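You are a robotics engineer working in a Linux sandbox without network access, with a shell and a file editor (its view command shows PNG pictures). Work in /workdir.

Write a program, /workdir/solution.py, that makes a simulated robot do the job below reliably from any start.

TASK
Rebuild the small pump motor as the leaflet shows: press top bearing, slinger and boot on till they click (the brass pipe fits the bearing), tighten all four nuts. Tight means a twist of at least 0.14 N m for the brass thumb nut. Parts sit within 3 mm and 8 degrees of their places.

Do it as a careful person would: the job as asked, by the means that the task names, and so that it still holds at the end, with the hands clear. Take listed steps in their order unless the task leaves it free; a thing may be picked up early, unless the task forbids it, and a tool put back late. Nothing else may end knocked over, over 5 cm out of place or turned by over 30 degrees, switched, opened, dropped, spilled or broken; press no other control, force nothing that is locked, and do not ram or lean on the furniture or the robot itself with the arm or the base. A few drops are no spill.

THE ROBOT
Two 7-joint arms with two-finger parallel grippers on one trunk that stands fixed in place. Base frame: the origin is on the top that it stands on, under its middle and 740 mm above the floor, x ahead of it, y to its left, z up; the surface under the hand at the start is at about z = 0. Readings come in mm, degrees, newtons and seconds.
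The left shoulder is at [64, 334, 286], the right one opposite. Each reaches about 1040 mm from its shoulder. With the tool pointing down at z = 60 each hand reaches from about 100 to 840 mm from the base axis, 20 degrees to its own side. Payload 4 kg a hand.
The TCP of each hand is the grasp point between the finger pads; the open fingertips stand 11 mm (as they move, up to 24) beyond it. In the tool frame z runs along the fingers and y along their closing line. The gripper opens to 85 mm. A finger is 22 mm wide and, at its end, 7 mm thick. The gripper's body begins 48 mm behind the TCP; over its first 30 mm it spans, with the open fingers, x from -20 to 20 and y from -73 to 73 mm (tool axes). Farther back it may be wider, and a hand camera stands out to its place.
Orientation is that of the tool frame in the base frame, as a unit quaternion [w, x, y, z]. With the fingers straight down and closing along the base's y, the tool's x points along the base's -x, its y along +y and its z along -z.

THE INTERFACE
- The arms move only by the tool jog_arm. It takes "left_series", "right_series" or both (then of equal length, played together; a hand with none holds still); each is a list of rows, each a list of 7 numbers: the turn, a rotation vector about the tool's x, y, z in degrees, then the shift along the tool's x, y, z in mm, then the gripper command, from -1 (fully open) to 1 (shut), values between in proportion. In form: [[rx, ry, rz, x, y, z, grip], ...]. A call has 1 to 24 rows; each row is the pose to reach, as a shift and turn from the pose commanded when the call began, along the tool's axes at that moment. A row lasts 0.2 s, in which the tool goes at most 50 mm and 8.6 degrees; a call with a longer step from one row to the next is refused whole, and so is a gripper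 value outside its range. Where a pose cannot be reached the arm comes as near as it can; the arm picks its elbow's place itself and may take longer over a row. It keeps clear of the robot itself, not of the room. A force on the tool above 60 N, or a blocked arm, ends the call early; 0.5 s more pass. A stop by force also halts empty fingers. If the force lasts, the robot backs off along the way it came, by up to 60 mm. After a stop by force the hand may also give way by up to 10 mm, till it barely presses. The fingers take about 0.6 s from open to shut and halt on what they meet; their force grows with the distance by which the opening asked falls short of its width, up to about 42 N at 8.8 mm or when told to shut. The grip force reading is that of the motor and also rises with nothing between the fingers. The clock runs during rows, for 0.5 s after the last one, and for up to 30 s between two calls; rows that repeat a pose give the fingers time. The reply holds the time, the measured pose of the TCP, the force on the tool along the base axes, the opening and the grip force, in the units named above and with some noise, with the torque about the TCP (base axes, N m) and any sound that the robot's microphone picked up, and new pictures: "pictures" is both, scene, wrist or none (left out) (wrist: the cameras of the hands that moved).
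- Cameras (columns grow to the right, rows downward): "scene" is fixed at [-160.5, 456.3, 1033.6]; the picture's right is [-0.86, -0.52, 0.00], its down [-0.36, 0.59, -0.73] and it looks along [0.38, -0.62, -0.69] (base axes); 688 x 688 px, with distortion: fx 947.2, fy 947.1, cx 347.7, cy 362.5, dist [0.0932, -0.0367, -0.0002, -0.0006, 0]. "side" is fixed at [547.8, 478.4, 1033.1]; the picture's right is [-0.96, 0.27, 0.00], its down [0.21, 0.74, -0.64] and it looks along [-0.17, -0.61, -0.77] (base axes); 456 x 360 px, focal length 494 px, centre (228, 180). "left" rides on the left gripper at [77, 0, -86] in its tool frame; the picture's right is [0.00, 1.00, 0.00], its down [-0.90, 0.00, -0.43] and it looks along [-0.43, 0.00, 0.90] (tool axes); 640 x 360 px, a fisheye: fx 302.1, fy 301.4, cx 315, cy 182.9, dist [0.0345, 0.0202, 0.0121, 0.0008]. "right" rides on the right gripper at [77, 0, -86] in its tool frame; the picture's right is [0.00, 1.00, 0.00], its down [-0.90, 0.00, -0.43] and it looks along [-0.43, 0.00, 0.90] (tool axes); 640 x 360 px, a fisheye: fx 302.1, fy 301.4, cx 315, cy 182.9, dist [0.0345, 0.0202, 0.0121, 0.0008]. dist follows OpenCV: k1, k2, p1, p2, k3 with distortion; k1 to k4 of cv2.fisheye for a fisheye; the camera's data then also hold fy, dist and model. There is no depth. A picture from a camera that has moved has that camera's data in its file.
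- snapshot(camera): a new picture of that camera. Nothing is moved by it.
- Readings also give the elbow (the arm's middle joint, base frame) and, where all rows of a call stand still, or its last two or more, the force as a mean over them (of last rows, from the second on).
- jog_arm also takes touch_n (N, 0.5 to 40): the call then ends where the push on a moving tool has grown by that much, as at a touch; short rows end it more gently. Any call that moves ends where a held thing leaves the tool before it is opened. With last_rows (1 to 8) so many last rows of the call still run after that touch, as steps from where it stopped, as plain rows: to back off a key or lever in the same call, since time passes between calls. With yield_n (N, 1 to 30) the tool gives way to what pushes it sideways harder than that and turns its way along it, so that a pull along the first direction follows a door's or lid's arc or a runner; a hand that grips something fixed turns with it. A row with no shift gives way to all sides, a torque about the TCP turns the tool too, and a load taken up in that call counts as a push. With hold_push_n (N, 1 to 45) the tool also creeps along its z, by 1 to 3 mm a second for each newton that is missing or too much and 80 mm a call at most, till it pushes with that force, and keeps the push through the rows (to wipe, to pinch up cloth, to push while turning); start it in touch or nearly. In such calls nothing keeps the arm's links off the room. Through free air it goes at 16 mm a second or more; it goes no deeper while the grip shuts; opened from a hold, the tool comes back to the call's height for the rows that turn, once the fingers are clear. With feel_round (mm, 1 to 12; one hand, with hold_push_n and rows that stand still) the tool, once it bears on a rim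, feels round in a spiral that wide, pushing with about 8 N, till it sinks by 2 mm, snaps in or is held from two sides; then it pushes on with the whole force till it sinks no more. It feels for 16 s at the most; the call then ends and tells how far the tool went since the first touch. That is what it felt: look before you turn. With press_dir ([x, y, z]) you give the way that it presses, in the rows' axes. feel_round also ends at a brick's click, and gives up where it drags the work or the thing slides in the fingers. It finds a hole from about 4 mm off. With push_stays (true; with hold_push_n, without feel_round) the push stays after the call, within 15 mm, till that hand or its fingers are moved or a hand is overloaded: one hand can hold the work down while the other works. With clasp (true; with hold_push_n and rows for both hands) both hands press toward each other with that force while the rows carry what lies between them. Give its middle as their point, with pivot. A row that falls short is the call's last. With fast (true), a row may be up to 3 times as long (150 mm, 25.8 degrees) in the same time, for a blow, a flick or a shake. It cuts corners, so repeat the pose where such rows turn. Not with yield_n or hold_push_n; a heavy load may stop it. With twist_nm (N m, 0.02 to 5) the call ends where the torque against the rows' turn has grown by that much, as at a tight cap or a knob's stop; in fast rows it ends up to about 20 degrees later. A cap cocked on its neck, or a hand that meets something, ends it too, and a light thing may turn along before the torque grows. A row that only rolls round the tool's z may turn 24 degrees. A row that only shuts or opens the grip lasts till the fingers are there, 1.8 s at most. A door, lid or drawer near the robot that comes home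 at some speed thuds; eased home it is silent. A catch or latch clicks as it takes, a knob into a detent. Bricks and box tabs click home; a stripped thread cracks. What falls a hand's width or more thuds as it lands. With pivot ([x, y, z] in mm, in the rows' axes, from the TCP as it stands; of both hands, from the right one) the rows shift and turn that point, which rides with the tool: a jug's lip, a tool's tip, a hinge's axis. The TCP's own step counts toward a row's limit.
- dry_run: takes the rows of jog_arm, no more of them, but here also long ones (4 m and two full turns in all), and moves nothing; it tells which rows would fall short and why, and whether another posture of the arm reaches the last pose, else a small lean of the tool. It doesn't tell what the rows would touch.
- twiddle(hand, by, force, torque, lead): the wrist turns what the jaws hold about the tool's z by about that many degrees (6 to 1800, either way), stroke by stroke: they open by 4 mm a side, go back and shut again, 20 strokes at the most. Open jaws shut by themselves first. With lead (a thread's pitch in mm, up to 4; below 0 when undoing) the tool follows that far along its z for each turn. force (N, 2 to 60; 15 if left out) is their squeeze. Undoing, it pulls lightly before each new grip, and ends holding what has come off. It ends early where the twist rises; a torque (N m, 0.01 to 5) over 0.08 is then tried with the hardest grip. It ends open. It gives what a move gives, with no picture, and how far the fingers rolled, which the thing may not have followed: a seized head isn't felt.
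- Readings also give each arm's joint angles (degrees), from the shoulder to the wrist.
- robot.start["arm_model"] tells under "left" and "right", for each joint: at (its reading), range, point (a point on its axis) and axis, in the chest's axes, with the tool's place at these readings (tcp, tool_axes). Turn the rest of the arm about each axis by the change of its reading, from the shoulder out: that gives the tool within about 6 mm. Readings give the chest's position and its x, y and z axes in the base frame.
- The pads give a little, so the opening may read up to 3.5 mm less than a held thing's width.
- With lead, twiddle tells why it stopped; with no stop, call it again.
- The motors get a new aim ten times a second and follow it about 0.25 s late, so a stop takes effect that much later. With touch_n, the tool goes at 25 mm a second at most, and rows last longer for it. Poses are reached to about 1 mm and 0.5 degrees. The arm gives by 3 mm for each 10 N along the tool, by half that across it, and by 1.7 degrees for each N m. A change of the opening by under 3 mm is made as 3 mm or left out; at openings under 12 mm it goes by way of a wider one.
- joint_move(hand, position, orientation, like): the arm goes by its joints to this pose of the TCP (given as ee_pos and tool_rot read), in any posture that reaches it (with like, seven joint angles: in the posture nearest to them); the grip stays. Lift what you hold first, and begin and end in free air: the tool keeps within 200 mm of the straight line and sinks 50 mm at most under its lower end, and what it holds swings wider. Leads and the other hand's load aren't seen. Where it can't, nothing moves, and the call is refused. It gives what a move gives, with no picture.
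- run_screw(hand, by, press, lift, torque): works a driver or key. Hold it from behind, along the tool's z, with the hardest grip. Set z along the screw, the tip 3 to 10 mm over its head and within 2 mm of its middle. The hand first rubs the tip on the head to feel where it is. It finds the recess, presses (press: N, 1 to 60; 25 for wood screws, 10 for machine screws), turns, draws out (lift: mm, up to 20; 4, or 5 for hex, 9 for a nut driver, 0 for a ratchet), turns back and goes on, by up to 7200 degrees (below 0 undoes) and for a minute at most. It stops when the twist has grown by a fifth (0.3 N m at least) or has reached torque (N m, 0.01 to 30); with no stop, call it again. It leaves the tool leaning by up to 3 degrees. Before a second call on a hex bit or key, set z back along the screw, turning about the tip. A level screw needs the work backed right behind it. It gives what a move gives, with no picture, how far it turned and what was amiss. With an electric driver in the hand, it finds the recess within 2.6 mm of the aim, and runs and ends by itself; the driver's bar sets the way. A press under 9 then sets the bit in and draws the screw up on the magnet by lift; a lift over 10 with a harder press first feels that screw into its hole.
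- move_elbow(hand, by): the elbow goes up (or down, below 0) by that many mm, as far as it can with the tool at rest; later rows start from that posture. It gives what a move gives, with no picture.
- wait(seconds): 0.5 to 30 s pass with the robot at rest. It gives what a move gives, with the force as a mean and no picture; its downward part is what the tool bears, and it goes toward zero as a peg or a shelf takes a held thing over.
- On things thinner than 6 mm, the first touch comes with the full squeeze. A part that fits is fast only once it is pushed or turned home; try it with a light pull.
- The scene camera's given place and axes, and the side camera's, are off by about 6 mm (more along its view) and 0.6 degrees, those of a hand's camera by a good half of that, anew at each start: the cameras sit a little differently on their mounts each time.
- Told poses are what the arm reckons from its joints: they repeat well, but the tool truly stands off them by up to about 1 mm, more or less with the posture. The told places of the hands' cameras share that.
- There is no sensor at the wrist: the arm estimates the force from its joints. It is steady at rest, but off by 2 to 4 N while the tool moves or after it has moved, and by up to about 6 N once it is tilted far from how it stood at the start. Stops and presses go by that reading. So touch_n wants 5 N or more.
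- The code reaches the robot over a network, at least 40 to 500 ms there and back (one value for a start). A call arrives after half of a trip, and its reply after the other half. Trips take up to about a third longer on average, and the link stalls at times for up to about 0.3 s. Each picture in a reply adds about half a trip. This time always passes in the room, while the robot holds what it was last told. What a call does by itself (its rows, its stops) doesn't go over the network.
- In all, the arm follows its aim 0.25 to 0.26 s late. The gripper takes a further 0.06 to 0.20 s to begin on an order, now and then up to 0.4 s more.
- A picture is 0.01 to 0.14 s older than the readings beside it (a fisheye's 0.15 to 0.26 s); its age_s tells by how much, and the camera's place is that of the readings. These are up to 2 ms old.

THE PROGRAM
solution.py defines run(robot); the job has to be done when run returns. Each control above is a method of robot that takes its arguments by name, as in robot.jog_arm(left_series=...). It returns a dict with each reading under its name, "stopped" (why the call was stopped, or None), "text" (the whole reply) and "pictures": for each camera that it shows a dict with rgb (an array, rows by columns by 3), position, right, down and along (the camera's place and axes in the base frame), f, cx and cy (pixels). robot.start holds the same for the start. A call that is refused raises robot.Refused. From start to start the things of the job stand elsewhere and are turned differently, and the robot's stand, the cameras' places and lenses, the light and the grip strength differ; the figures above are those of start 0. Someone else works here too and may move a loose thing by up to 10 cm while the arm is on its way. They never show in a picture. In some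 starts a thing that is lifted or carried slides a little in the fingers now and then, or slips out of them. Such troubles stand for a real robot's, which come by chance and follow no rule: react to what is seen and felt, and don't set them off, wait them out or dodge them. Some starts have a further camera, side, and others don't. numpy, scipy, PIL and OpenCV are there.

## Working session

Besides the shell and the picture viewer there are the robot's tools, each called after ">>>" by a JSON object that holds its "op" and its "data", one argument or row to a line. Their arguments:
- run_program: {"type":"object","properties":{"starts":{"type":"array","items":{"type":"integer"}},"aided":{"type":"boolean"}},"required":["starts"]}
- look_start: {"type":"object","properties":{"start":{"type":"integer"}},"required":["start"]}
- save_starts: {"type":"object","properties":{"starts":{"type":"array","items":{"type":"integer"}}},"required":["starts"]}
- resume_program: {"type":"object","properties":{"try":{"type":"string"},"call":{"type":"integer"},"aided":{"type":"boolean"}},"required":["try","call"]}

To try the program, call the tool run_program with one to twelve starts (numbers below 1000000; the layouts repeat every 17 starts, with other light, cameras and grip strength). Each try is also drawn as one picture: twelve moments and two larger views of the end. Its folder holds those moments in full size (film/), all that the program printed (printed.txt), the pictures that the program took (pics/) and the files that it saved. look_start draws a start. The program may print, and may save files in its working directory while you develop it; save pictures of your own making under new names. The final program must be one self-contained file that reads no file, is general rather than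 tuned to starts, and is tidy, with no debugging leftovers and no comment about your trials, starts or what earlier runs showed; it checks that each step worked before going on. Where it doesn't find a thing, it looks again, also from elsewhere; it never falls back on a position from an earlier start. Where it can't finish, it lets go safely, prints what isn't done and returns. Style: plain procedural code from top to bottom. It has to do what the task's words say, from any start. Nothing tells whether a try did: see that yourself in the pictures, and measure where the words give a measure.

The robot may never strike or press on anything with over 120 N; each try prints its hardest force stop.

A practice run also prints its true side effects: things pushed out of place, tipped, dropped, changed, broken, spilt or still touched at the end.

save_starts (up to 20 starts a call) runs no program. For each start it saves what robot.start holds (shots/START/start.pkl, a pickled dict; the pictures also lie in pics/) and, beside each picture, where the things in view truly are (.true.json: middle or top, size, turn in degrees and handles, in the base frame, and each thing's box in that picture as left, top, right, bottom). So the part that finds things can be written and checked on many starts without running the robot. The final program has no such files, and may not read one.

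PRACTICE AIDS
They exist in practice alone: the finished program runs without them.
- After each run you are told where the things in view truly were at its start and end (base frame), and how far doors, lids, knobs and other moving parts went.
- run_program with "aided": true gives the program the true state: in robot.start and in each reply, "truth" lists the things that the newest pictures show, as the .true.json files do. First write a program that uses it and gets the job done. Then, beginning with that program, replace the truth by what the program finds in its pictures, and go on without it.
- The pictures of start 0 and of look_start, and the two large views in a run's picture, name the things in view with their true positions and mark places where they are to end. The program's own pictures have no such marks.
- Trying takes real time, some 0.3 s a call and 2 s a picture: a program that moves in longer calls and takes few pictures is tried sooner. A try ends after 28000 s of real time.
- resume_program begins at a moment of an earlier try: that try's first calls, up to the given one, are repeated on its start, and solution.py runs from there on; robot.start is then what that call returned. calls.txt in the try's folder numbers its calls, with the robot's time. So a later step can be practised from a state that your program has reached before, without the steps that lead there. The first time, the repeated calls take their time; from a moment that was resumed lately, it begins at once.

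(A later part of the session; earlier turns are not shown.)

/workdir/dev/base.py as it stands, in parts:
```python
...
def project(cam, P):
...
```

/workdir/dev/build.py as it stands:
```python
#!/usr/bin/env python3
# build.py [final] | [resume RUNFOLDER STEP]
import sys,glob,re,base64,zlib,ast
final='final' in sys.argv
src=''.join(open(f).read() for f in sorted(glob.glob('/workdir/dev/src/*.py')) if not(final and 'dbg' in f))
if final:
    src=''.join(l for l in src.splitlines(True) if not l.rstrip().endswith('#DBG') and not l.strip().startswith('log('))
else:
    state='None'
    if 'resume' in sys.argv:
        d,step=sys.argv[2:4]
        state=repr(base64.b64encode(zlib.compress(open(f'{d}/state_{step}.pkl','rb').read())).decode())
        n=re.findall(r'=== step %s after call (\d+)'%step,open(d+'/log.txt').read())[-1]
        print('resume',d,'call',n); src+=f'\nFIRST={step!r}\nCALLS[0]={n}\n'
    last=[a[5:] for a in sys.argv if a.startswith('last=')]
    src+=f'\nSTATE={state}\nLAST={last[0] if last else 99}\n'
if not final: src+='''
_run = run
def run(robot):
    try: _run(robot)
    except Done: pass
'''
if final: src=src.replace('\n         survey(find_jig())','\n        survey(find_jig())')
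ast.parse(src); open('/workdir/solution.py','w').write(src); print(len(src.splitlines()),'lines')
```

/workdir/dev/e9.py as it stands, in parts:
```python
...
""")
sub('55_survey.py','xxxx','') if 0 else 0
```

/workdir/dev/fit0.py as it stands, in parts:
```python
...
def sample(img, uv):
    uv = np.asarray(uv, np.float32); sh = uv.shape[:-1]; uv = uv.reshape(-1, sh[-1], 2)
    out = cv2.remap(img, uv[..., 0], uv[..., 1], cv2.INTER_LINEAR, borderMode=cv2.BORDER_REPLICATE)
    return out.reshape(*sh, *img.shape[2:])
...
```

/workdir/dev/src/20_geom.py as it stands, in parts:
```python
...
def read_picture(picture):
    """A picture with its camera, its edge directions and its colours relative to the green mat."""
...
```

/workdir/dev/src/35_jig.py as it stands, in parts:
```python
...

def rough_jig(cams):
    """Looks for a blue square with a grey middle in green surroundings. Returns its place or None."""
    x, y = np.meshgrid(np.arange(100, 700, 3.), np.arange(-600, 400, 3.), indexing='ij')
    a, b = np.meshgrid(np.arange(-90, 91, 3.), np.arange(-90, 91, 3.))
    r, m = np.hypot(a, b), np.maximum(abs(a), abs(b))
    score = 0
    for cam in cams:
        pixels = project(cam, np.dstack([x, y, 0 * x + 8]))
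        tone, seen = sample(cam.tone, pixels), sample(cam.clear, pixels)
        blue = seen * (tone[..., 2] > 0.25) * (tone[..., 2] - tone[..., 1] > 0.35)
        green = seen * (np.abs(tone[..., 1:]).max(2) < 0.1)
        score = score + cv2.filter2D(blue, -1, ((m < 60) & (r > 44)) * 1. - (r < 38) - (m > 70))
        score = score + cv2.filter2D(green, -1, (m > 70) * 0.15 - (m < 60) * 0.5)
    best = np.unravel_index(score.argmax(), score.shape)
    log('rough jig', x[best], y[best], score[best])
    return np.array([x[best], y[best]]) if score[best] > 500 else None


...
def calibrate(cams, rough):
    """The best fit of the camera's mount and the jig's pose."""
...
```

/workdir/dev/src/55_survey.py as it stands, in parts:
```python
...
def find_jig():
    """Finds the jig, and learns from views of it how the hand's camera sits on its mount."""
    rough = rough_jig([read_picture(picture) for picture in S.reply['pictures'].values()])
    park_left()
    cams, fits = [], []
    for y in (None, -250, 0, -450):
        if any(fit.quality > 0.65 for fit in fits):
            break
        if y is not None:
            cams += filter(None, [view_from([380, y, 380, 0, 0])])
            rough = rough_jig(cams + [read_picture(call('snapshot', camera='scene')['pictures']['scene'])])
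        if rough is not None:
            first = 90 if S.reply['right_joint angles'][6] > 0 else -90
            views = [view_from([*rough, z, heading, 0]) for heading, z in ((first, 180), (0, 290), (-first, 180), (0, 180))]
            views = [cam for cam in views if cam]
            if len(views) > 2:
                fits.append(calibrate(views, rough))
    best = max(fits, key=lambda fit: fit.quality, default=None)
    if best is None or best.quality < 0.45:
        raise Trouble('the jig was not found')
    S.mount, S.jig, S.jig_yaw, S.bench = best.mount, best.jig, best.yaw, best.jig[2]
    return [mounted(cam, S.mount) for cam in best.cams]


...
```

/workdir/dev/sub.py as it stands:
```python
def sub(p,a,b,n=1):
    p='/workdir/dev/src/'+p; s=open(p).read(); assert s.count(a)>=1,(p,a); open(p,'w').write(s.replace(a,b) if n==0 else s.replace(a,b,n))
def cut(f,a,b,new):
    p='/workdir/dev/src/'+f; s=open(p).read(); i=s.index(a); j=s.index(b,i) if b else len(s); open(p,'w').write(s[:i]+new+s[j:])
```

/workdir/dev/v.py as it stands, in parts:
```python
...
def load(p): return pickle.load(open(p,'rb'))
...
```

```bash
cd /workdir/dev; export OMP_NUM_THREADS=1; cat > t78.py <<'E'
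exec(open('dev/v.py').read())
QUIET=True
x, y = np.meshgrid(np.arange(100, 700, 3.), np.arange(-600, 400, 3.), indexing='ij')
a, b = np.meshgrid(np.arange(-90, 91, 3.), np.arange(-90, 91, 3.))
r, m = np.hypot(a, b), np.maximum(abs(a), abs(b))
def scoremap(ts,t1,t2,out):
    score = 0
    for tone,seen in ts:
        blue = seen * (tone[..., 2] > t1) * (tone[..., 2] - tone[..., 1] > t2)
        green = seen * (np.abs(tone[..., 1:]).max(2) < 0.1)
        score = score + cv2.filter2D(blue, -1, ((m < 60) & (r > 44)) * 1. - (r < 38) - out*(m > 70))
        score = score + cv2.filter2D(green, -1, (m > 70) * 0.15 - (m < 60) * 0.5)
    return score
V=[(.25,.35,1),(.15,.22,1),(.15,.22,2),(.12,.18,2),(.18,.27,2)]
for d in sorted(glob.glob('shots/*'),key=lambda d:int(d[6:])):
    st=load(d+'/start.pkl'); cams=[read_picture(p) for p in st['pictures'].values()]
    ts=[]
    for cam in cams:
        pixels = project(cam, np.dstack([x, y, 0 * x + 8]))
        ts.append((sample(cam.tone, pixels), sample(cam.clear, pixels)))
    o=[]
    for v in V:
        s=scoremap(ts,*v); b1=np.unravel_index(s.argmax(),s.shape); far=np.hypot(x-x[b1],y-y[b1])>120; b2=np.unravel_index((s*far).argmax(),s.shape)
        o.append('(%d,%d) %4d/%4d'%(x[b1],y[b1],s[b1],s[b2]))
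    print(d[6:].rjust(4),len(cams),' | '.join(o))
E
cd /workdir; time python3 dev/t78.py
```

```text
   0 4 (385,-231) 1631/ 822 | (385,-231) 2452/1066 | (385,-231) 2443/ 989 | (385,-231) 2539/ 988 | (385,-231) 2256/ 821
   1 4 (382,-231) 1532/ 492 | (382,-228) 2433/ 869 | (382,-228) 2433/ 804 | (382,-228) 2535/ 792 | (382,-228) 2231/ 791
   2 4 (382,-231) 1473/ 540 | (382,-231) 2492/ 563 | (382,-234) 2329/ 438 | (382,-231) 2419/ 434 | (382,-231) 2149/ 477
   3 4 (382,66) 1779/1009 | (382,66) 2487/1284 | (382,66) 2441/1168 | (382,66) 2601/1221 | (382,66) 2224/1126
   4 4 (382,-234) 2062/ 954 | (382,-234) 2743/1007 | (382,-234) 2742/ 845 | (382,-234) 2822/ 833 | (382,-234) 2558/ 860
   5 4 (382,-228) 1612/ 679 | (382,-228) 2201/ 762 | (382,-225) 2165/ 683 | (382,-225) 2251/ 657 | (382,-225) 2055/ 692
   6 4 (385,-228) 1461/ 705 | (388,-228) 2085/ 810 | (388,-228) 1923/ 726 | (388,-228) 1988/ 724 | (385,-228) 1766/ 702
   7 4 (382,-228) 1393/ 918 | (385,-231) 2242/ 979 | (382,-231) 2196/ 829 | (382,-231) 2319/ 720 | (385,-231) 2003/ 871
   8 4 (331,-285) 1472/ 834 | (331,-285) 2312/ 934 | (331,-285) 2282/ 652 | (331,-285) 2398/ 596 | (331,-285) 2095/ 699
   9 4 (385,72) 1954/ 684 | (385,72) 2646/ 907 | (385,72) 2645/ 871 | (385,72) 2805/ 840 | (385,72) 2438/ 860
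  10 4 (385,-228) 1557/ 810 | (385,-228) 2365/ 848 | (385,-228) 2333/ 710 | (385,-228) 2444/ 709 | (385,-228) 2141/ 716
  11 4 (385,-228) 1489/ 549 | (385,-228) 2273/ 577 | (385,-231) 2200/ 498 | (385,-231) 2290/ 475 | (385,-231) 1978/ 512
  12 4 (379,-231) 1609/ 608 | (379,-231) 2277/ 658 | (379,-231) 2238/ 481 | (379,-231) 2324/ 474 | (379,-231) 2086/ 480
  13 4 (334,69) 1126/1003 | (334,69) 1564/1077 | (334,69) 1289/1052 | (334,69) 1382/1058 | (334,69) 1183/1060
  14 4 (334,-282) 1381/ 826 | (337,-282) 1911/ 808 | (337,-282) 1889/ 556 | (337,-282) 2025/ 484 | (337,-282) 1724/ 657
  15 4 (325,-282) 1459/ 979 | (325,-282) 2051/1089 | (328,-282) 2026/ 674 | (328,-282) 2142/ 580 | (325,-282) 1846/ 687
  16 4 (382,-228) 1486/ 869 | (382,-228) 2041/ 873 | (382,-228) 2035/ 656 | (382,-231) 2142/ 655 | (382,-228) 1872/ 721
 219 4 (322,60)  648/ 617 | (337,-282)  851/ 668 | (337,-279)  651/ 504 | (337,-279)  739/ 507 | (331,-279)  586/ 529
 400 4 (382,69) 1975/ 653 | (382,69) 2713/ 731 | (382,69) 2708/ 729 | (382,66) 2804/ 727 | (382,69) 2517/ 706
 401 4 (385,-234) 1701/ 591 | (385,-234) 2560/ 609 | (385,-234) 2543/ 496 | (385,-234) 2648/ 493 | (385,-234) 2329/ 503
 402 4 (376,-231) 1521/ 561 | (376,-234) 2087/ 623 | (376,-234) 2041/ 443 | (376,-234) 2106/ 449 | (376,-234) 1899/ 534
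 403 4 (382,-225) 1057/ 736 | (382,-228) 1422/ 758 | (382,-228) 1398/ 651 | (382,-228) 1373/ 662 | (385,-225) 1294/ 683
 404 4 (334,63) 1427/ 842 | (334,66) 2048/1048 | (334,66) 1839/ 872 | (334,66) 1904/ 923 | (334,66) 1678/ 922
 405 4 (334,-285)  845/ 747 | (334,-285) 1284/ 691 | (337,-285) 1158/ 398 | (337,-285) 1212/ 376 | (334,-285) 1090/ 491
 406 4 (334,-285) 1198/ 637 | (334,-285) 1795/ 706 | (334,-285) 1772/ 581 | (334,-285) 1824/ 540 | (334,-285) 1615/ 628
 407 4 (385,-234) 1654/ 875 | (385,-234) 2445/ 961 | (385,-234) 2443/ 787 | (385,-234) 2541/ 696 | (385,-234) 2267/ 862
 408 4 (382,-228) 1634/ 801 | (382,-228) 2241/ 902 | (382,-228) 2208/ 656 | (382,-228) 2343/ 558 | (382,-228) 2038/ 679
 409 4 (385,-228) 1634/ 478 | (385,-231) 2474/ 525 | (385,-231) 2402/ 425 | (385,-231) 2478/ 425 | (385,-231) 2199/ 472
 410 4 (385,-234) 1357/ 774 | (385,-231) 2209/ 888 | (385,-231) 2003/ 699 | (385,-234) 2070/ 666 | (385,-234) 1777/ 771
 411 4 (379,72) 1924/ 574 | (379,72) 2644/ 586 | (379,72) 2641/ 533 | (379,72) 2748/ 518 | (379,72) 2422/ 529
 412 4 (385,-231) 1790/ 717 | (385,-234) 2654/ 784 | (385,-234) 2652/ 660 | (385,-234) 2753/ 700 | (385,-234) 2445/ 652
 413 4 (382,-234) 1546/ 922 | (382,-234) 2176/ 971 | (382,-234) 2174/ 815 | (382,-234) 2289/ 789 | (382,-234) 2014/ 868
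 414 4 (385,-237) 1228/ 690 | (385,-237) 2002/ 710 | (385,-237) 1826/ 398 | (385,-237) 1914/ 398 | (385,-237) 1630/ 410
 415 4 (382,-225) 1534/ 845 | (382,-225) 2058/ 871 | (382,-225) 2022/ 707 | (382,-225) 2105/ 685 | (382,-225) 1857/ 818
 416 4 (334,-279) 1417/ 600 | (334,-279) 2146/ 598 | (334,-279) 2146/ 432 | (334,-279) 2254/ 430 | (334,-279) 1938/ 438
 417 4 (388,66) 2046/ 997 | (388,66) 2753/1501 | (388,66) 2750/1489 | (388,66) 2908/1462 | (388,66) 2547/1455
 418 4 (376,-225) 1355/ 769 | (379,-222) 1954/ 809 | (379,-222) 1874/ 547 | (379,-222) 2008/ 471 | (379,-222) 1693/ 560
real	0m13.985s
user	0m13.712s
sys	0m0.176s
```

```bash
cd /workdir; export OMP_NUM_THREADS=1; python3 - <<'E'
import sys; sys.path.insert(0,'dev')
from sub import *
sub('35_jig.py','''def rough_jig(cams):
    """Looks for a blue square with a grey middle in green surroundings. Returns its place or None."""''','''def rough_jig(cams, ruled_out=()):
    """Looks for a blue square with a grey middle in green surroundings, away from these places. Returns its place or None."""''')
sub('35_jig.py','(tone[..., 2] > 0.25) * (tone[..., 2] - tone[..., 1] > 0.35)','(tone[..., 2] > 0.15) * (tone[..., 2] - tone[..., 1] > 0.22)')
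sub('35_jig.py','''    best = np.unravel_index(score.argmax(), score.shape)
''','''    for place in ruled_out:
        score[np.hypot(x - place[0], y - place[1]) < 120] = 0
    best = np.unravel_index(score.argmax(), score.shape)
''')
sub('35_jig.py','if score[best] > 500 else None','if score[best] > 400 else None')
sub('55_survey.py','''    cams, fits = [], []
''','''    cams, fits, ruled_out = [], [], []
''')
sub('55_survey.py',"""['pictures']['scene'])])
""","""['pictures']['scene'])], ruled_out)
""")
sub('55_survey.py','''                fits.append(calibrate(views, rough))
''','''                fits.append(calibrate(views, rough))
                if fits[-1].quality < 0.35:
                    ruled_out.append(rough)
''')
E
diff -r dev/src dev/src_v10; python3 dev/build.py last=0; python3 -c "import ast;ast.parse(open('solution.py').read())"
```

```text
diff -r dev/src/35_jig.py dev/src_v10/35_jig.py
25,26c25,26
< def rough_jig(cams, ruled_out=()):
<     """Looks for a blue square with a grey middle in green surroundings, away from these places. Returns its place or None."""
---
> def rough_jig(cams):
>     """Looks for a blue square with a grey middle in green surroundings. Returns its place or None."""
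34c34
<         blue = seen * (tone[..., 2] > 0.15) * (tone[..., 2] - tone[..., 1] > 0.22)
---
>         blue = seen * (tone[..., 2] > 0.25) * (tone[..., 2] - tone[..., 1] > 0.35)
38,39d37
<     for place in ruled_out:
<         score[np.hypot(x - place[0], y - place[1]) < 120] = 0
42c40
<     return np.array([x[best], y[best]]) if score[best] > 400 else None
---
>     return np.array([x[best], y[best]]) if score[best] > 500 else None
diff -r dev/src/55_survey.py dev/src_v10/55_survey.py
39c39
<     cams, fits, ruled_out = [], [], []
---
>     cams, fits = [], []
45c45
<             rough = rough_jig(cams + [read_picture(call('snapshot', camera='scene')['pictures']['scene'])], ruled_out)
---
>             rough = rough_jig(cams + [read_picture(call('snapshot', camera='scene')['pictures']['scene'])])
52,53d51
<                 if fits[-1].quality < 0.35:
<                     ruled_out.append(rough)
2225 lines
```

>>> {"op": "run_program", "data": {
  "starts": [219,403,405,13],
  "aided": true
}}

```text
start 219: the program ran to its end; ended at 51 s after 19 calls; force stops 0; side effects: none; picture: runs/039_start219/film.png
truly, at the start (base frame, mm): wave spring middle [0.0, -476.0, 4.0], turned -125.0 degrees; small ball bearing middle [174.0, -397.0, 5.0], turned -22.0 degrees; small stator middle [172.0, -509.0, 40.0], turned -15.0 degrees; small rotor middle [440.0, -659.0, 69.0], turned 94.0 degrees; cooling fan middle [86.0, -695.0, 14.0], turned 25.0 degrees; brass shaft sleeve middle [363.0, -521.0, 6.0], turned 10.0 degrees; small end bell middle [244.0, -631.0, 16.0], turned 70.0 degrees; stud spacer middle [348.0, -398.0, 5.0], turned -167.0 degrees; stud spacer middle [178.0, -222.0, 5.0], turned 130.0 degrees; stud spacer middle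 [411.0, -366.0, 5.0], turned -27.0 degrees; stud spacer middle [436.0, -326.0, 5.0], turned 164.0 degrees; small capacitor middle [149.0, -154.0, 32.0], turned -127.0 degrees; small ball bearing middle [233.0, -279.0, 5.0], turned -105.0 degrees; brass thumb nut middle [93.0, -611.0, 7.0], turned 140.0 degrees; brass thumb nut middle [457.0, -541.0, 7.0], turned 51.0 degrees; brass thumb nut middle [417.0, -234.0, 7.0], turned 30.0 degrees
truly, at the end (base frame, mm): wave spring middle [0.0, -476.0, 4.0], turned -125.0 degrees; small ball bearing middle [174.0, -397.0, 5.0], turned -22.0 degrees; small stator middle [172.0, -509.0, 40.0], turned -15.0 degrees; small rotor middle [440.0, -659.0, 69.0], turned 94.0 degrees; cooling fan middle [86.0, -695.0, 14.0], turned 25.0 degrees; brass shaft sleeve middle [363.0, -521.0, 6.0], turned 10.0 degrees; small end bell middle [244.0, -631.0, 16.0], turned 70.0 degrees; stud spacer middle [348.0, -398.0, 5.0], turned -167.0 degrees; stud spacer middle [178.0, -222.0, 5.0], turned 130.0 degrees; stud spacer middle [411.0, -366.0, 5.0], turned -27.0 degrees; stud spacer middle [436.0, -326.0, 5.0], turned 164.0 degrees; small capacitor middle [149.0, -154.0, 32.0], turned -127.0 degrees; small ball bearing middle [233.0, -279.0, 5.0], turned -105.0 degrees; brass thumb nut middle [93.0, -611.0, 7.0], turned 140.0 degrees; brass thumb nut middle [457.0, -541.0, 7.0], turned 51.0 degrees; brass thumb nut middle [417.0, -234.0, 7.0], turned 30.0 degrees

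start 403: the program ran to its end; ended at 57 s after 23 calls; force stops 0; side effects: none; picture: runs/039_start403/film.png
truly, at the start (base frame, mm): wave spring middle [180.0, -467.0, 4.0], turned -93.0 degrees; small ball bearing middle [344.0, -449.0, 5.0], turned 8.0 degrees; small stator middle [348.0, -350.0, 40.0], turned -32.0 degrees; small rotor middle [203.0, -241.0, 69.0], turned -60.0 degrees; cooling fan middle [166.0, -608.0, 14.0], turned 128.0 degrees; brass shaft sleeve middle [148.0, -534.0, 6.0], turned -40.0 degrees; small end bell middle [398.0, -655.0, 16.0], turned -74.0 degrees; stud spacer middle [197.0, -133.0, 5.0], turned 22.0 degrees; stud spacer middle [100.0, -172.0, 5.0], turned -111.0 degrees; stud spacer middle [169.0, -297.0, 5.0], turned -57.0 degrees; stud spacer middle [494.0, -640.0, 5.0], turned 98.0 degrees; small capacitor middle [267.0, -174.0, 32.0], turned -97.0 degrees; small ball bearing middle [117.0, -99.0, 5.0], turned 5.0 degrees; brass thumb nut middle [403.0, -105.0, 7.0], turned 88.0 degrees; brass thumb nut middle [432.0, -404.0, 7.0], turned 88.0 degrees; brass thumb nut middle [475.0, -416.0, 7.0], turned -124.0 degrees
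truly, at the end (base frame, mm): wave spring middle [180.0, -467.0, 4.0], turned -93.0 degrees; small ball bearing middle [344.0, -449.0, 5.0], turned 8.0 degrees; small stator middle [348.0, -350.0, 40.0], turned -32.0 degrees; small rotor middle [203.0, -241.0, 69.0], turned -60.0 degrees; cooling fan middle [166.0, -608.0, 14.0], turned 128.0 degrees; brass shaft sleeve middle [148.0, -534.0, 6.0], turned -40.0 degrees; small end bell middle [398.0, -655.0, 16.0], turned -74.0 degrees; stud spacer middle [197.0, -133.0, 5.0], turned 22.0 degrees; stud spacer middle [100.0, -172.0, 5.0], turned -111.0 degrees; stud spacer middle [169.0, -297.0, 5.0], turned -57.0 degrees; stud spacer middle [494.0, -640.0, 5.0], turned 98.0 degrees; small capacitor middle [267.0, -174.0, 32.0], turned -97.0 degrees; small ball bearing middle [117.0, -99.0, 5.0], turned 5.0 degrees; brass thumb nut middle [403.0, -105.0, 7.0], turned 88.0 degrees; brass thumb nut middle [432.0, -404.0, 7.0], turned 88.0 degrees; brass thumb nut middle [475.0, -416.0, 7.0], turned -124.0 degrees

start 405: the program ran to its end; ended at 49 s after 19 calls; force stops 0; side effects: none; picture: runs/039_start405/film.png
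truly, at the start (base frame, mm): wave spring middle [118.0, -645.0, 4.0], turned 24.0 degrees; small ball bearing middle [103.0, -724.0, 5.0], turned 18.0 degrees; small stator middle [420.0, -448.0, 40.0], turned -101.0 degrees; small rotor middle [27.0, -479.0, 69.0], turned -17.0 degrees; cooling fan middle [195.0, -561.0, 14.0], turned 64.0 degrees; brass shaft sleeve middle [194.0, -389.0, 6.0], turned 149.0 degrees; small end bell middle [308.0, -702.0, 16.0], turned -84.0 degrees; stud spacer middle [449.0, -626.0, 5.0], turned 174.0 degrees; stud spacer middle [439.0, -570.0, 5.0], turned -70.0 degrees; stud spacer middle [322.0, -136.0, 5.0], turned 52.0 degrees; stud spacer middle [202.0, -214.0, 5.0], turned 143.0 degrees; small capacitor middle [181.0, -303.0, 32.0], turned -168.0 degrees; small ball bearing middle [28.0, -565.0, 5.0], turned 61.0 degrees; brass thumb nut middle [263.0, -390.0, 7.0], turned 162.0 degrees; brass thumb nut middle [152.0, -394.0, 7.0], turned 119.0 degrees; brass thumb nut middle [25.0, -416.0, 7.0], turned 100.0 degrees
truly, at the end (base frame, mm): wave spring middle [118.0, -645.0, 4.0], turned 24.0 degrees; small ball bearing middle [103.0, -724.0, 5.0], turned 18.0 degrees; small stator middle [420.0, -448.0, 40.0], turned -101.0 degrees; small rotor middle [27.0, -479.0, 69.0], turned -17.0 degrees; cooling fan middle [195.0, -561.0, 14.0], turned 64.0 degrees; brass shaft sleeve middle [194.0, -389.0, 6.0], turned 149.0 degrees; small end bell middle [308.0, -702.0, 16.0], turned -84.0 degrees; stud spacer middle [449.0, -626.0, 5.0], turned 174.0 degrees; stud spacer middle [439.0, -570.0, 5.0], turned -70.0 degrees; stud spacer middle [322.0, -136.0, 5.0], turned 52.0 degrees; stud spacer middle [202.0, -214.0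, 5.0], turned 143.0 degrees; small capacitor middle [181.0, -303.0, 32.0], turned -168.0 degrees; small ball bearing middle [28.0, -565.0, 5.0], turned 61.0 degrees; brass thumb nut middle [263.0, -390.0, 7.0], turned 162.0 degrees; brass thumb nut middle [152.0, -394.0, 7.0], turned 119.0 degrees; brass thumb nut middle [25.0, -416.0, 7.0], turned 100.0 degrees

start 13: the program ran to its end; ended at 52 s after 21 calls; force stops 0; side effects: none; picture: runs/039_start13/film.png
truly, at the start (base frame, mm): wave spring middle [157.0, 271.0, 4.0], turned -55.0 degrees; small ball bearing middle [109.0, 104.0, 5.0], turned 134.0 degrees; small stator middle [-2.0, -183.0, 40.0], turned 28.0 degrees; small rotor middle [277.0, -164.0, 69.0], turned -125.0 degrees; cooling fan middle [232.0, -243.0, 14.0], turned -86.0 degrees; brass shaft sleeve middle [88.0, 37.0, 6.0], turned 37.0 degrees; small end bell middle [304.0, -353.0, 16.0], turned -133.0 degrees; stud spacer middle [28.0, 88.0, 5.0], turned -81.0 degrees; stud spacer middle [188.0, -152.0, 5.0], turned 32.0 degrees; stud spacer middle [356.0, -56.0, 5.0], turned 175.0 degrees; stud spacer middle [462.0, -190.0, 5.0], turned 173.0 degrees; small capacitor middle [237.0, -18.0, 32.0], turned -154.0 degrees; small ball bearing middle [170.0, 116.0, 5.0], turned -108.0 degrees; brass thumb nut middle [407.0, -13.0, 7.0], turned 16.0 degrees; brass thumb nut middle [304.0, 205.0, 7.0], turned -160.0 degrees; brass thumb nut middle [90.0, -66.0, 7.0], turned -8.0 degrees
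truly, at the end (base frame, mm): wave spring middle [157.0, 271.0, 4.0], turned -55.0 degrees; small ball bearing middle [109.0, 104.0, 5.0], turned 134.0 degrees; small stator middle [-2.0, -183.0, 40.0], turned 28.0 degrees; small rotor middle [277.0, -164.0, 69.0], turned -125.0 degrees; cooling fan middle [232.0, -243.0, 14.0], turned -86.0 degrees; brass shaft sleeve middle [88.0, 37.0, 6.0], turned 37.0 degrees; small end bell middle [304.0, -353.0, 16.0], turned -133.0 degrees; stud spacer middle [28.0, 88.0, 5.0], turned -81.0 degrees; stud spacer middle [188.0, -152.0, 5.0], turned 32.0 degrees; stud spacer middle [356.0, -56.0, 5.0], turned 175.0 degrees; stud spacer middle [462.0, -190.0, 5.0], turned 173.0 degrees; small capacitor middle [237.0, -18.0, 32.0], turned -154.0 degrees; small ball bearing middle [170.0, 116.0, 5.0], turned -108.0 degrees; brass thumb nut middle [407.0, -13.0, 7.0], turned 16.0 degrees; brass thumb nut middle [304.0, 205.0, 7.0], turned -160.0 degrees; brass thumb nut middle [90.0, -66.0, 7.0], turned -8.0 degrees
```

```bash
cd /workdir; export OMP_NUM_THREADS=1; ls -d runs/03[6-9]*; for s in 219 403 405 13; do echo == $s; cut -c1-900 runs/039_start$s/printed.txt | head -12; done; python3 dev/build.py final; python3 dev/lint.py; cp solution.py dev/final_v11.py; cp -r dev/src dev/src_v11; diff dev/final_v10.py solution.py
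```

```text
runs/036_start219
runs/036_start220
runs/036_start222
runs/036_start224
runs/037_start219
runs/037_start300
runs/037_start301
runs/037_start302
runs/037_start303
runs/037_start304
runs/037_start305
runs/037_start306
runs/037_start307
runs/037_start308
runs/037_start309
runs/037_start310
runs/039_start13
runs/039_start219
runs/039_start403
runs/039_start405
== 219
== 403
== 405
== 13
2138 lines
unused top ['run']
{'robot': 2, 'get': 2, 'trail': 2, 'relief': 2, 'clicked': 2}
long []
['    logs = np.log(cam.image + 4)']
366,367c366,367
< def rough_jig(cams):
<     """Looks for a blue square with a grey middle in green surroundings. Returns its place or None."""
---
> def rough_jig(cams, ruled_out=()):
>     """Looks for a blue square with a grey middle in green surroundings, away from these places. Returns its place or None."""
375c375
<         blue = seen * (tone[..., 2] > 0.25) * (tone[..., 2] - tone[..., 1] > 0.35)
---
>         blue = seen * (tone[..., 2] > 0.15) * (tone[..., 2] - tone[..., 1] > 0.22)
378a379,380
>     for place in ruled_out:
>         score[np.hypot(x - place[0], y - place[1]) < 120] = 0
380c382
<     return np.array([x[best], y[best]]) if score[best] > 500 else None
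---
>     return np.array([x[best], y[best]]) if score[best] > 400 else None
1145c1147
<     cams, fits = [], []
---
>     cams, fits, ruled_out = [], [], []
1151c1153
<             rough = rough_jig(cams + [read_picture(call('snapshot', camera='scene')['pictures']['scene'])])
---
>             rough = rough_jig(cams + [read_picture(call('snapshot', camera='scene')['pictures']['scene'])], ruled_out)
1157a1160,1161
>                 if fits[-1].quality < 0.35:
>                     ruled_out.append(rough)
```

```bash
cd /workdir; for s in 219 403 405 13; do echo == $s; ls runs/039_start$s | tr '\n' ' '; cut -c1-700 runs/039_start$s/*log* 2>/dev/null| head -8; done; cat dev/src/12_dbg.py | head -30
```

```text
== 219
calls.txt film film.png log.txt p001.pkl p002.pkl p003.pkl p004.pkl p005.pkl p006.pkl p007.pkl p008.pkl p009.pkl pics printed.txt solution.py state_0.pkl [0 0/0] rough jig 337.0 -282.0 851.32
[1 5/5]     jog_a {'fast': True} [ 367.3 -508.3  363.4  179.9   -0.1] w 85.2 g0 F [-0.1 -0.2 -1. ]  left joints allow a turn about the tool's z of: [30.0, -360.0]
[2 8/8]     joint  [ 337.1 -281.8  179.5  -90.    -0. ] w 85.2 g0 F [ 0.3 -0.3  0.3] 
[3 10/11]     jog_a  [ 337.4 -281.9  179.8  -90.    -0. ] w 85.2 g0 F [ 0.3 -0.3  0.3] 
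[3 10/11]     TRUTH brass thumb nut [436.0, -466.0, 7.0] yaw 128.0 tilt 0 [0.0, 13.0]
[3 10/11]     picture 1 
[4 16/15]     joint  [ 337.1 -281.9  289.9    0.    -0. ] w 85.2 g0 F [-0.2  0.  -0.2] 
[5 17/18]     jog_a  [ 337.1 -281.9  289.7    0.    -0. ] w 85.2 g0 F [ 0.5  0.9 -0.7] 
== 403
calls.txt film film.png log.txt p001.pkl p002.pkl p003.pkl p004.pkl p005.pkl p006.pkl p007.pkl p008.pkl p009.pkl p010.pkl p011.pkl pics printed.txt solution.py state_0.pkl [0 0/0] rough jig 382.0 -228.0 1422.52
[1 5/5]     jog_a {'fast': True} [ 169.7 -662.   310.3  179.9   -0. ] w 85.2 g0 F [ 0.   0.1 -0.7]  left joints allow a turn about the tool's z of: [30.0, -360.0]
[2 8/7]     joint  [ 381.7 -227.7  179.9  -90.    -0. ] w 85.2 g0 F [ 0.8  0.5 -2. ] 
[3 10/11]     jog_a  [ 382.  -228.2  180.1  -90.    -0. ] w 85.2 g0 F [ 0.8  0.5 -2. ] 
[3 10/11]     picture 1 
[4 15/15]     joint  [ 382.3 -228.2  289.8    0.    -0. ] w 85.2 g0 F [ 1.   0.  -3.8] 
[5 16/18]     jog_a  [ 382.3 -228.2  289.7    0.    -0. ] w 85.2 g0 F [ 1.   0.  -3.8] 
[5 16/18]     picture 2 
== 405
calls.txt film film.png log.txt p001.pkl p002.pkl p003.pkl p004.pkl p005.pkl p006.pkl p007.pkl p008.pkl p009.pkl pics printed.txt solution.py state_0.pkl [0 0/0] rough jig 334.0 -285.0 1284.99
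[1 5/4]     jog_a {'fast': True} [ 412.7 -493.4  383.8  180.    -0.1] w 85.2 g0 F [ 0.   0.1 -0.1]  left joints allow a turn about the tool's z of: [30.0, -360.0]
[2 8/7]     joint  [ 334.4 -284.7  180.2  -90.    -0. ] w 85.2 g0 F [-0.2  0.1  0.2] 
[3 10/10]     jog_a  [ 334.4 -285.   179.9  -90.    -0. ] w 85.2 g0 F [-0.2  0.1  0.3] 
[3 10/10]     picture 1 
[4 15/14]     joint  [ 334.9 -285.2  290.2    0.    -0. ] w 85.2 g0 F [ 0.  -0.4  0.6] 
[5 16/18]     jog_a  [ 334.8 -285.2  290.     0.    -0. ] w 85.2 g0 F [ 0.1 -0.3  0.7] 
[5 16/18]     picture 2 
== 13
calls.txt film film.png log.txt p001.pkl p002.pkl p003.pkl p004.pkl p005.pkl p006.pkl p007.pkl p008.pkl p009.pkl p010.pkl pics printed.txt solution.py state_0.pkl [0 0/0] rough jig 334.0 69.0 1565.33
[1 5/5]     jog_a {'fast': True} [451.6 -84.7 328.2 180.   -0. ] w 85.2 g0 F [ 0.  -0.3  0.1]  left joints allow a turn about the tool's z of: [30.0, -360.0]
[2 11/10]     joint  [333.8  69.2 179.3  90.   -0. ] w 85.2 g0 F [ 1.8 -3.3  3.1] 
[3 12/13]     jog_a  [333.9  69.1 179.5  90.   -0. ] w 85.2 g0 F [ 1.8 -3.4  3.2] 
[3 12/13]     picture 1 
[4 17/17]     joint  [334.1  69.3 290.1   0.   -0. ] w 85.2 g0 F [ 1.2 -3.4  1.1] 
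[5 18/20]     jog_a  [334.1  69.3 289.9   0.   -0. ] w 85.2 g0 F [ 1.8 -3.8  1. ] 
[5 18/20]     picture 2 
import traceback, time, pickle, base64, zlib
np.set_printoptions(suppress=True, precision=1, linewidth=200)
T0 = time.time(); LOG = open('log.txt', 'w'); CALLS = [0]; PICS = [0]; TAG = ['']
def log(*a):
    print('[%d %.0f/%.0f]' % (CALLS[0], S.reply.get('time_s', 0), time.time() - T0), *[round(float(x), 2) if isinstance(x, (float, np.floating)) else x for x in a], file=LOG, flush=True)
def note(control, arguments):
    CALLS[0] += 1; r = S.reply
    extra = [k + (': %s' % (v,) if v is not None and v is not True else '') for k, v in r.items() if not k.startswith(('left_', 'right_', 'chest', 'text', 'time_s', 'pictures', 'stopped', 'truth', 'arm_model', 'right joints'))]
    extra += ['TEXT ' + l for l in r.get('text', '').splitlines() if l.strip() and not l.startswith(('left_', 'right_', 'chest', 'time_s', 'right joints', 'left joints', 'stopped')) and not any(l[:12] in e for e in extra)]
    opts = {k: v for k, v in arguments.items() if k not in ('right_series', 'left_series', 'pictures', 'position', 'orientation', 'like', 'hand')}
    if 'right_ee_pos' in r:
        log('   ', control[:5], opts or '', np.r_[tool()[0], here()[3:]], 'w', r['right_width'], 'g%.0f' % r['right_grip_force'], 'F', np.array(r['right_ft_force']), (r['stopped'] or '').replace('the force on the tool changed by as much as was asked','TOUCH').replace('(right hand)','').split('; the commanded')[0], *extra)
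    else: log('   ', control, opts, *extra)
    watch_truth()
def keep(picture):
    PICS[0] += 1; tcp, R = tool()
    pickle.dump(dict(picture, tcp=tcp, R=R, width=opening(), tag=TAG[0], mount=S.mount, held=S.held, jig=getattr(S, 'jig', None), jig_yaw=getattr(S, 'jig_yaw', 0), truth=S.reply.get('truth')), open('p%03d.pkl' % PICS[0], 'wb'))
    log('    picture', PICS[0], TAG[0])
def checkpoint(step, name):
    TAG[0] = str(step)
    pickle.dump({k: v for k, v in vars(S).items() if k not in ('robot', 'reply', 'dbg', 'cams')}, open('state_%s.pkl' % step, 'wb'))
    log('=== step', step, 'after call', CALLS[0], name)
    if step >= LAST: S.heights = None; del STEPS[1:]; raise Done
def restore(steps):
    if STATE:
        vars(S).update(pickle.loads(zlib.decompress(base64.b64decode(STATE)))); del steps[:int(FIRST)]
        for p in S.loose + S.let_down + ([S.pipe.held.part] if S.pipe else []): p.__dict__.setdefault('floor', 0); p.__dict__.setdefault('doubtful', False)
        if not S.seated:
            fits = [x[2:] for x in STEPS if x[1] is fit][:len([k for k in S.fitted if k != 'pipe'])]
            S.seated = [resting(f[0], on_jig(*(f[1] or (0, 0)))[:2], floor=f[4]) for f in fits]
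```

```bash
cd /workdir; for s in 219 403 405 13; do echo == $s; grep -E "calibration|found|rough" runs/039_start$s/log.txt | cut -c1-1000; done; head -c 300 solution.py
```

```text
== 219
[0 0/0] rough jig 337.0 -282.0 851.32
[9 31/34] calibration [   0.    -0.6   -5.7   -0.4    0.1    0.   329.9 -281.7   -0.    -0.2] 0.78
[19 51/71] found 20 of 20 [('stator', [172.0, -509.0], np.float64(0.35)), ('fan', [85.0, -694.0], np.float64(0.35)), ('bell', [243.0, -630.0], np.float64(0.31)), ('spacer', [437.0, -326.0], np.float64(0.58)), ('spacer', [411.0, -366.0], np.float64(0.57)), ('bearing', [233.0, -279.0], np.float64(0.51)), ('spacer', [348.0, -398.0], np.float64(0.5)), ('nut', [435.0, -466.0], np.float64(0.48)), ('nut', [417.0, -234.0], np.float64(0.47)), ('pipe', [272.0, -424.0], np.float64(0.47)), ('spacer', [178.0, -222.0], np.float64(0.44)), ('boot', [345.0, -160.0], np.float64(0.43)), ('sleeve', [362.0, -521.0], np.float64(0.42)), ('nut', [456.0, -541.0], np.float64(0.41)), ('bearing', [175.0, -396.0], np.float64(0.36)), ('slinger', [155.0, -288.0], np.float64(0.32)), ('rotor', [439.0, -658.0], np.float64(0.3)), ('capacitor', [149.0, -154.0], np.float64(0.27)), ('spring', [2.0, -477.0], np.float64(0.22)), ('nut', [92.0, -610.0], np.float64(0.21))]
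== 403
[0 0/0] rough jig 382.0 -228.0 1422.52
[9 29/34] calibration [   0.5    5.4    8.7    0.    -0.3   -0.1  379.1 -231.9    0.    -0.1] 0.75
[23 57/86] found 20 of 20 [('fan', [164.0, -607.0], np.float64(0.44)), ('stator', [347.0, -349.0], np.float64(0.38)), ('bell', [397.0, -655.0], np.float64(0.28)), ('spacer', [168.0, -297.0], np.float64(0.52)), ('nut', [402.0, -105.0], np.float64(0.48)), ('spacer', [492.0, -639.0], np.float64(0.48)), ('pipe', [287.0, -442.0], np.float64(0.47)), ('nut', [474.0, -415.0], np.float64(0.46)), ('nut', [432.0, -403.0], np.float64(0.46)), ('boot', [291.0, -123.0], np.float64(0.44)), ('spacer', [196.0, -133.0], np.float64(0.43)), ('nut', [505.0, -353.0], np.float64(0.43)), ('bearing', [116.0, -98.0], np.float64(0.42)), ('spacer', [100.0, -172.0], np.float64(0.36)), ('bearing', [342.0, -449.0], np.float64(0.36)), ('rotor', [202.0, -241.0], np.float64(0.36)), ('slinger', [108.0, -401.0], np.float64(0.35)), ('sleeve', [146.0, -532.0], np.float64(0.32)), ('capacitor', [266.0, -174.0], np.float64(0.31)), ('spring', [180.0, -467.0], np.float64(0.27))]
== 405
[0 0/0] rough jig 334.0 -285.0 1284.99
[9 30/33] calibration [   1.9   -2.1    2.8   -0.     0.1    0.   329.7 -282.8    0.    -0.2] 0.69
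[9 30/33] calibration [   1.9   -2.     2.8   -0.     0.1    0.   329.7 -282.8    0.    -0.2] 0.69
[9 30/33] calibration [   1.9   -2.     2.7   -0.     0.1    0.   329.7 -282.8    0.    -0.2] 0.69
[9 30/33] calibration [   1.9   -2.1    2.7   -0.     0.1    0.   329.7 -282.8    0.    -0.2] 0.69
[9 30/33] calibration [   2.6   -4.1   -7.7    0.6    0.2    0.2  327.1 -281.8   -0.    -1. ] 0.33
[9 30/33] calibration [   1.9    3.9   13.5   -1.3   -0.     0.   330.4 -283.1    0.1   -2.5] 0.34
[9 30/33] calibration [   3.4   -2.7  -13.2    0.4    0.1    0.1  327.  -280.7   -0.1    0.7] 0.33
[19 49/69] found 20 of 20 [('stator', [420.0, -448.0], np.float64(0.34)), ('fan', [195.0, -559.0], np.float64(0.3)), ('bell', [306.0, -702.0], np.float64(0.27)), ('nut', [422.0, -274.0], np.float64(0.5)), ('bearing', [102.0, -723.0], np.float64(0.5)), ('spacer', [322.0, -137.0], np.float64(0.47)), ('pipe', [261.0, -479.0], np.float64(0.46)), ('spacer', [448.0, -626.0], np.float64(0.43)), ('nut', [152.0, -394.0], np.float64(0.39)), ('spacer', [438.0, -570.0], np.float64(0.38)), ('spacer', [202.0, -215.0], np.float64(0.36)), ('boot', [231.0, -315.0], np.float64(0.36)), ('slinger', [138.0, -167.0], np.float64(0.33)), ('spring', [118.0, -644.0], np.float64(0.33)), ('rotor', [27.0, -477.0], np.float64(0.32)), ('sleeve', [194.0, -389.0], np.float64(0.32)), ('nut', [25.0, -415.0], np.float64(0.32)), ('nut', [262.0, -390.0], np.float64(0.3)), ('capacitor', [180.0, -304.0], np.float64(0.21)), ('bearing', [27.0, -564.0], np.float64(0.2))]
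== 13
[0 0/0] rough jig 334.0 69.0 1565.33
[9 31/34] calibration [  0.5   2.2   1.    0.   -0.4  -0.2 330.2  68.4   0.    0.3] 0.8
[21 52/76] found 20 of 20 [('bell', [306.0, -354.0], np.float64(0.33)), ('stator', [0.0, -184.0], np.float64(0.31)), ('fan', [234.0, -243.0], np.float64(0.22)), ('nut', [408.0, -12.0], np.float64(0.52)), ('nut', [304.0, 205.0], np.float64(0.51)), ('spacer', [464.0, -188.0], np.float64(0.51)), ('spacer', [357.0, -56.0], np.float64(0.48)), ('nut', [361.0, 180.0], np.float64(0.47)), ('boot', [452.0, 41.0], np.float64(0.47)), ('pipe', [444.0, -88.0], np.float64(0.47)), ('slinger', [348.0, -17.0], np.float64(0.46)), ('bearing', [169.0, 116.0], np.float64(0.45)), ('spacer', [190.0, -152.0], np.float64(0.39)), ('nut', [92.0, -66.0], np.float64(0.39)), ('spacer', [28.0, 86.0], np.float64(0.36)), ('sleeve', [88.0, 36.0], np.float64(0.35)), ('rotor', [278.0, -163.0], np.float64(0.34)), ('capacitor', [238.0, -18.0], np.float64(0.32)), ('bearing', [108.0, 104.0], np.float64(0.32)), ('spring', [156.0, 271.0], np.float64(0.29))]
"""Rebuilds the small pump motor on its jig, in the order of the leaflet.

The right hand does the work and finds everything with its own camera; the left hand is parked.
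Lengths are in mm and angles in degrees. A hand pose is [x, y, z, heading, lean]: the heading is
the direction in which the hand'
```

>>> {"op": "run_program", "data": {
  "starts": [221,223,225,226]
}}

```text
start 221: the program ran to its end; ended at 2004 s after 613 calls; force stops 0; side effects: none; picture: runs/040_start221/film.png
truly, at the start (base frame, mm): wave spring middle [403.0, -115.0, 4.0], turned -149.0 degrees; small ball bearing middle [255.0, -700.0, 5.0], turned 163.0 degrees; small stator middle [204.0, -450.0, 40.0], turned 1.0 degrees; small rotor middle [332.0, -627.0, 69.0], turned -118.0 degrees; cooling fan middle [149.0, -568.0, 14.0], turned 35.0 degrees; brass shaft sleeve middle [184.0, -279.0, 6.0], turned -134.0 degrees; small end bell middle [454.0, -638.0, 16.0], turned 59.0 degrees; stud spacer middle [364.0, -384.0, 5.0], turned -83.0 degrees; stud spacer middle [474.0, -338.0, 5.0], turned -144.0 degrees; stud spacer middle [465.0, -253.0, 5.0], turned -115.0 degrees; stud spacer middle [310.0, -334.0, 5.0], turned 170.0 degrees; small capacitor middle [415.0, -311.0, 32.0], turned -160.0 degrees; small ball bearing middle [248.0, -156.0, 5.0], turned 79.0 degrees; brass thumb nut middle [478.0, -481.0, 7.0], turned 112.0 degrees; brass thumb nut middle [319.0, -537.0, 7.0], turned 94.0 degrees; brass thumb nut middle [304.0, -468.0, 7.0], turned 31.0 degrees
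truly, at the end (base frame, mm): wave spring middle [380.0, -232.0, 18.0], turned 157.0 degrees; small ball bearing middle [380.0, -232.0, 26.0], turned 84.0 degrees; small stator middle [380.0, -232.0, 62.0], turned -91.0 degrees; small rotor middle [380.0, -232.0, 91.0], turned -19.0 degrees; cooling fan middle [380.0, -232.0, 90.0], turned 36.0 degrees; brass shaft sleeve middle [380.0, -232.0, 110.0], turned -112.0 degrees; small end bell middle [380.0, -232.0, 114.0], turned 0.0 degrees; stud spacer middle [345.0, -197.0, 115.0], turned -49.0 degrees; stud spacer middle [345.0, -267.0, 115.0], turned -144.0 degrees; stud spacer middle [416.0, -197.0, 115.0], turned -75.0 degrees; stud spacer middle [415.0, -267.0, 115.0], turned -71.0 degrees; small capacitor middle [380.0, -152.0, 44.0], turned -81.0 degrees; small ball bearing middle [380.0, -232.0, 120.0], turned 97.0 degrees; brass thumb nut middle [345.0, -267.0, 126.0], turned -27.0 degrees; brass thumb nut middle [345.0, -197.0, 126.0], turned 128.0 degrees; brass thumb nut middle [415.0, -268.0, 126.0], turned 47.0 degrees
The motor is rebuilt.

start 223: the program ran to its end; ended at 1782 s after 614 calls; force stops 0; side effects: none; picture: runs/040_start223/film.png
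truly, at the start (base frame, mm): wave spring middle [463.0, -234.0, 4.0], turned 42.0 degrees; small ball bearing middle [156.0, -299.0, 5.0], turned -17.0 degrees; small stator middle [119.0, -441.0, 40.0], turned -18.0 degrees; small rotor middle [179.0, -591.0, 69.0], turned 50.0 degrees; cooling fan middle [240.0, -471.0, 14.0], turned -170.0 degrees; brass shaft sleeve middle [96.0, -642.0, 6.0], turned -33.0 degrees; small end bell middle [288.0, -608.0, 16.0], turned 95.0 degrees; stud spacer middle [422.0, -460.0, 5.0], turned 67.0 degrees; stud spacer middle [462.0, -144.0, 5.0], turned -162.0 degrees; stud spacer middle [273.0, -300.0, 5.0], turned -89.0 degrees; stud spacer middle [246.0, -369.0, 5.0], turned 42.0 degrees; small capacitor middle [247.0, -75.0, 32.0], turned -137.0 degrees; small ball bearing middle [178.0, -189.0, 5.0], turned 27.0 degrees; brass thumb nut middle [380.0, -421.0, 7.0], turned -145.0 degrees; brass thumb nut middle [487.0, -362.0, 7.0], turned 85.0 degrees; brass thumb nut middle [502.0, -314.0, 7.0], turned -25.0 degrees
truly, at the end (base frame, mm): wave spring middle [380.0, -232.0, 18.0], turned 43.0 degrees; small ball bearing middle [380.0, -232.0, 26.0], turned -32.0 degrees; small stator middle [380.0, -232.0, 62.0], turned -91.0 degrees; small rotor middle [380.0, -232.0, 91.0], turned 51.0 degrees; cooling fan middle [380.0, -232.0, 90.0], turned -79.0 degrees; small end bell middle [380.0, -232.0, 114.0], turned 90.0 degrees; stud spacer middle [345.0, -197.0, 115.0], turned -137.0 degrees; stud spacer middle [415.0, -197.0, 115.0], turned -118.0 degrees; stud spacer middle [415.0, -267.0, 115.0], turned -79.0 degrees; stud spacer middle [345.0, -267.0, 115.0], turned -108.0 degrees; small capacitor middle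 [380.0, -152.0, 44.0], turned -47.0 degrees; small ball bearing middle [380.0, -232.0, 120.0], turned 70.0 degrees; brass thumb nut middle [345.0, -197.0, 126.0], turned -91.0 degrees; brass thumb nut middle [345.0, -267.0, 126.0], turned -28.0 degrees; brass thumb nut middle [415.0, -268.0, 126.0], turned 52.0 degrees; brass thumb nut middle [415.0, -197.0, 126.0], turned -146.0 degrees
The motor is rebuilt.

start 225: the program ran to its end; ended at 1758 s after 593 calls; force stops 0; side effects: none; picture: runs/040_start225/film.png
truly, at the start (base frame, mm): wave spring middle [289.0, -194.0, 4.0], turned 162.0 degrees; small ball bearing middle [316.0, -497.0, 5.0], turned -158.0 degrees; small stator middle [153.0, -576.0, 40.0], turned -115.0 degrees; small rotor middle [177.0, -468.0, 69.0], turned -42.0 degrees; cooling fan middle [267.0, -700.0, 14.0], turned 170.0 degrees; brass shaft sleeve middle [150.0, -314.0, 6.0], turned 58.0 degrees; small end bell middle [439.0, -642.0, 16.0], turned -115.0 degrees; stud spacer middle [526.0, -171.0, 5.0], turned 148.0 degrees; stud spacer middle [328.0, -606.0, 5.0], turned -102.0 degrees; stud spacer middle [415.0, -435.0, 5.0], turned -9.0 degrees; stud spacer middle [255.0, -51.0, 5.0], turned 30.0 degrees; small capacitor middle [200.0, -331.0, 32.0], turned 154.0 degrees; small ball bearing middle [121.0, -247.0, 5.0], turned -59.0 degrees; brass thumb nut middle [230.0, -257.0, 7.0], turned 43.0 degrees; brass thumb nut middle [426.0, -113.0, 7.0], turned -132.0 degrees; brass thumb nut middle [492.0, -350.0, 7.0], turned 132.0 degrees
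truly, at the end (base frame, mm): wave spring middle [380.0, -232.0, 18.0], turned 136.0 degrees; small ball bearing middle [380.0, -232.0, 26.0], turned 173.0 degrees; small stator middle [380.0, -232.0, 62.0], turned -90.0 degrees; small rotor middle [380.0, -232.0, 91.0], turned -5.0 degrees; cooling fan middle [380.0, -232.0, 90.0], turned 122.0 degrees; brass shaft sleeve middle [380.0, -232.0, 110.0], turned -105.0 degrees; small end bell middle [380.0, -232.0, 114.0], turned 180.0 degrees; stud spacer middle [415.0, -197.0, 115.0], turned 92.0 degrees; stud spacer middle [345.0, -197.0, 115.0], turned -67.0 degrees; stud spacer middle [415.0, -267.0, 115.0], turned -24.0 degrees; stud spacer middle [345.0, -268.0, 115.0], turned -95.0 degrees; small capacitor middle [381.0, -152.0, 44.0], turned -131.0 degrees; small ball bearing middle [380.0, -232.0, 120.0], turned -131.0 degrees; brass thumb nut middle [345.0, -267.0, 126.0], turned -37.0 degrees; brass thumb nut middle [415.0, -268.0, 126.0], turned -148.0 degrees; brass thumb nut middle [345.0, -197.0, 126.0], turned -160.0 degrees
The motor is rebuilt.

start 226: the program ran to its end; ended at 1868 s after 629 calls; force stops 0; side effects: none; picture: runs/040_start226/film.png
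truly, at the start (base frame, mm): wave spring middle [240.0, -272.0, 4.0], turned -112.0 degrees; small ball bearing middle [61.0, -458.0, 5.0], turned 0.0 degrees; small stator middle [161.0, -437.0, 40.0], turned -18.0 degrees; small rotor middle [343.0, -355.0, 69.0], turned 59.0 degrees; cooling fan middle [210.0, -647.0, 14.0], turned 64.0 degrees; brass shaft sleeve middle [280.0, -552.0, 6.0], turned 133.0 degrees; small end bell middle [422.0, -652.0, 16.0], turned -92.0 degrees; stud spacer middle [459.0, -266.0, 5.0], turned -103.0 degrees; stud spacer middle [427.0, -386.0, 5.0], turned 113.0 degrees; stud spacer middle [430.0, -434.0, 5.0], turned 55.0 degrees; stud spacer middle [340.0, -154.0, 5.0], turned -175.0 degrees; small capacitor middle [294.0, -237.0, 32.0], turned -168.0 degrees; small ball bearing middle [271.0, -59.0, 5.0], turned 86.0 degrees; brass thumb nut middle [203.0, -121.0, 7.0], turned 171.0 degrees; brass thumb nut middle [503.0, -427.0, 7.0], turned -106.0 degrees; brass thumb nut middle [454.0, -339.0, 7.0], turned -166.0 degrees
truly, at the end (base frame, mm): wave spring middle [380.0, -232.0, 18.0], turned -141.0 degrees; small ball bearing middle [380.0, -232.0, 26.0], turned -132.0 degrees; small stator middle [380.0, -232.0, 62.0], turned -90.0 degrees; small rotor middle [380.0, -232.0, 91.0], turned 59.0 degrees; cooling fan middle [380.0, -232.0, 90.0], turned 14.0 degrees; brass shaft sleeve middle [380.0, -232.0, 110.0], turned 152.0 degrees; small end bell middle [380.0, -232.0, 114.0], turned 180.0 degrees; stud spacer middle [416.0, -267.0, 115.0], turned -113.0 degrees; stud spacer middle [345.0, -268.0, 115.0], turned 64.0 degrees; stud spacer middle [345.0, -197.0, 115.0], turned 59.0 degrees; stud spacer middle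 [416.0, -197.0, 115.0], turned 149.0 degrees; small capacitor middle [381.0, -152.0, 44.0], turned -108.0 degrees; small ball bearing middle [380.0, -232.0, 120.0], turned -50.0 degrees; brass thumb nut middle [345.0, -267.0, 126.0], turned 108.0 degrees; brass thumb nut middle [345.0, -197.0, 126.0], turned 100.0 degrees; brass thumb nut middle [415.0, -197.0, 126.0], turned 126.0 degrees
The motor is rebuilt.
```

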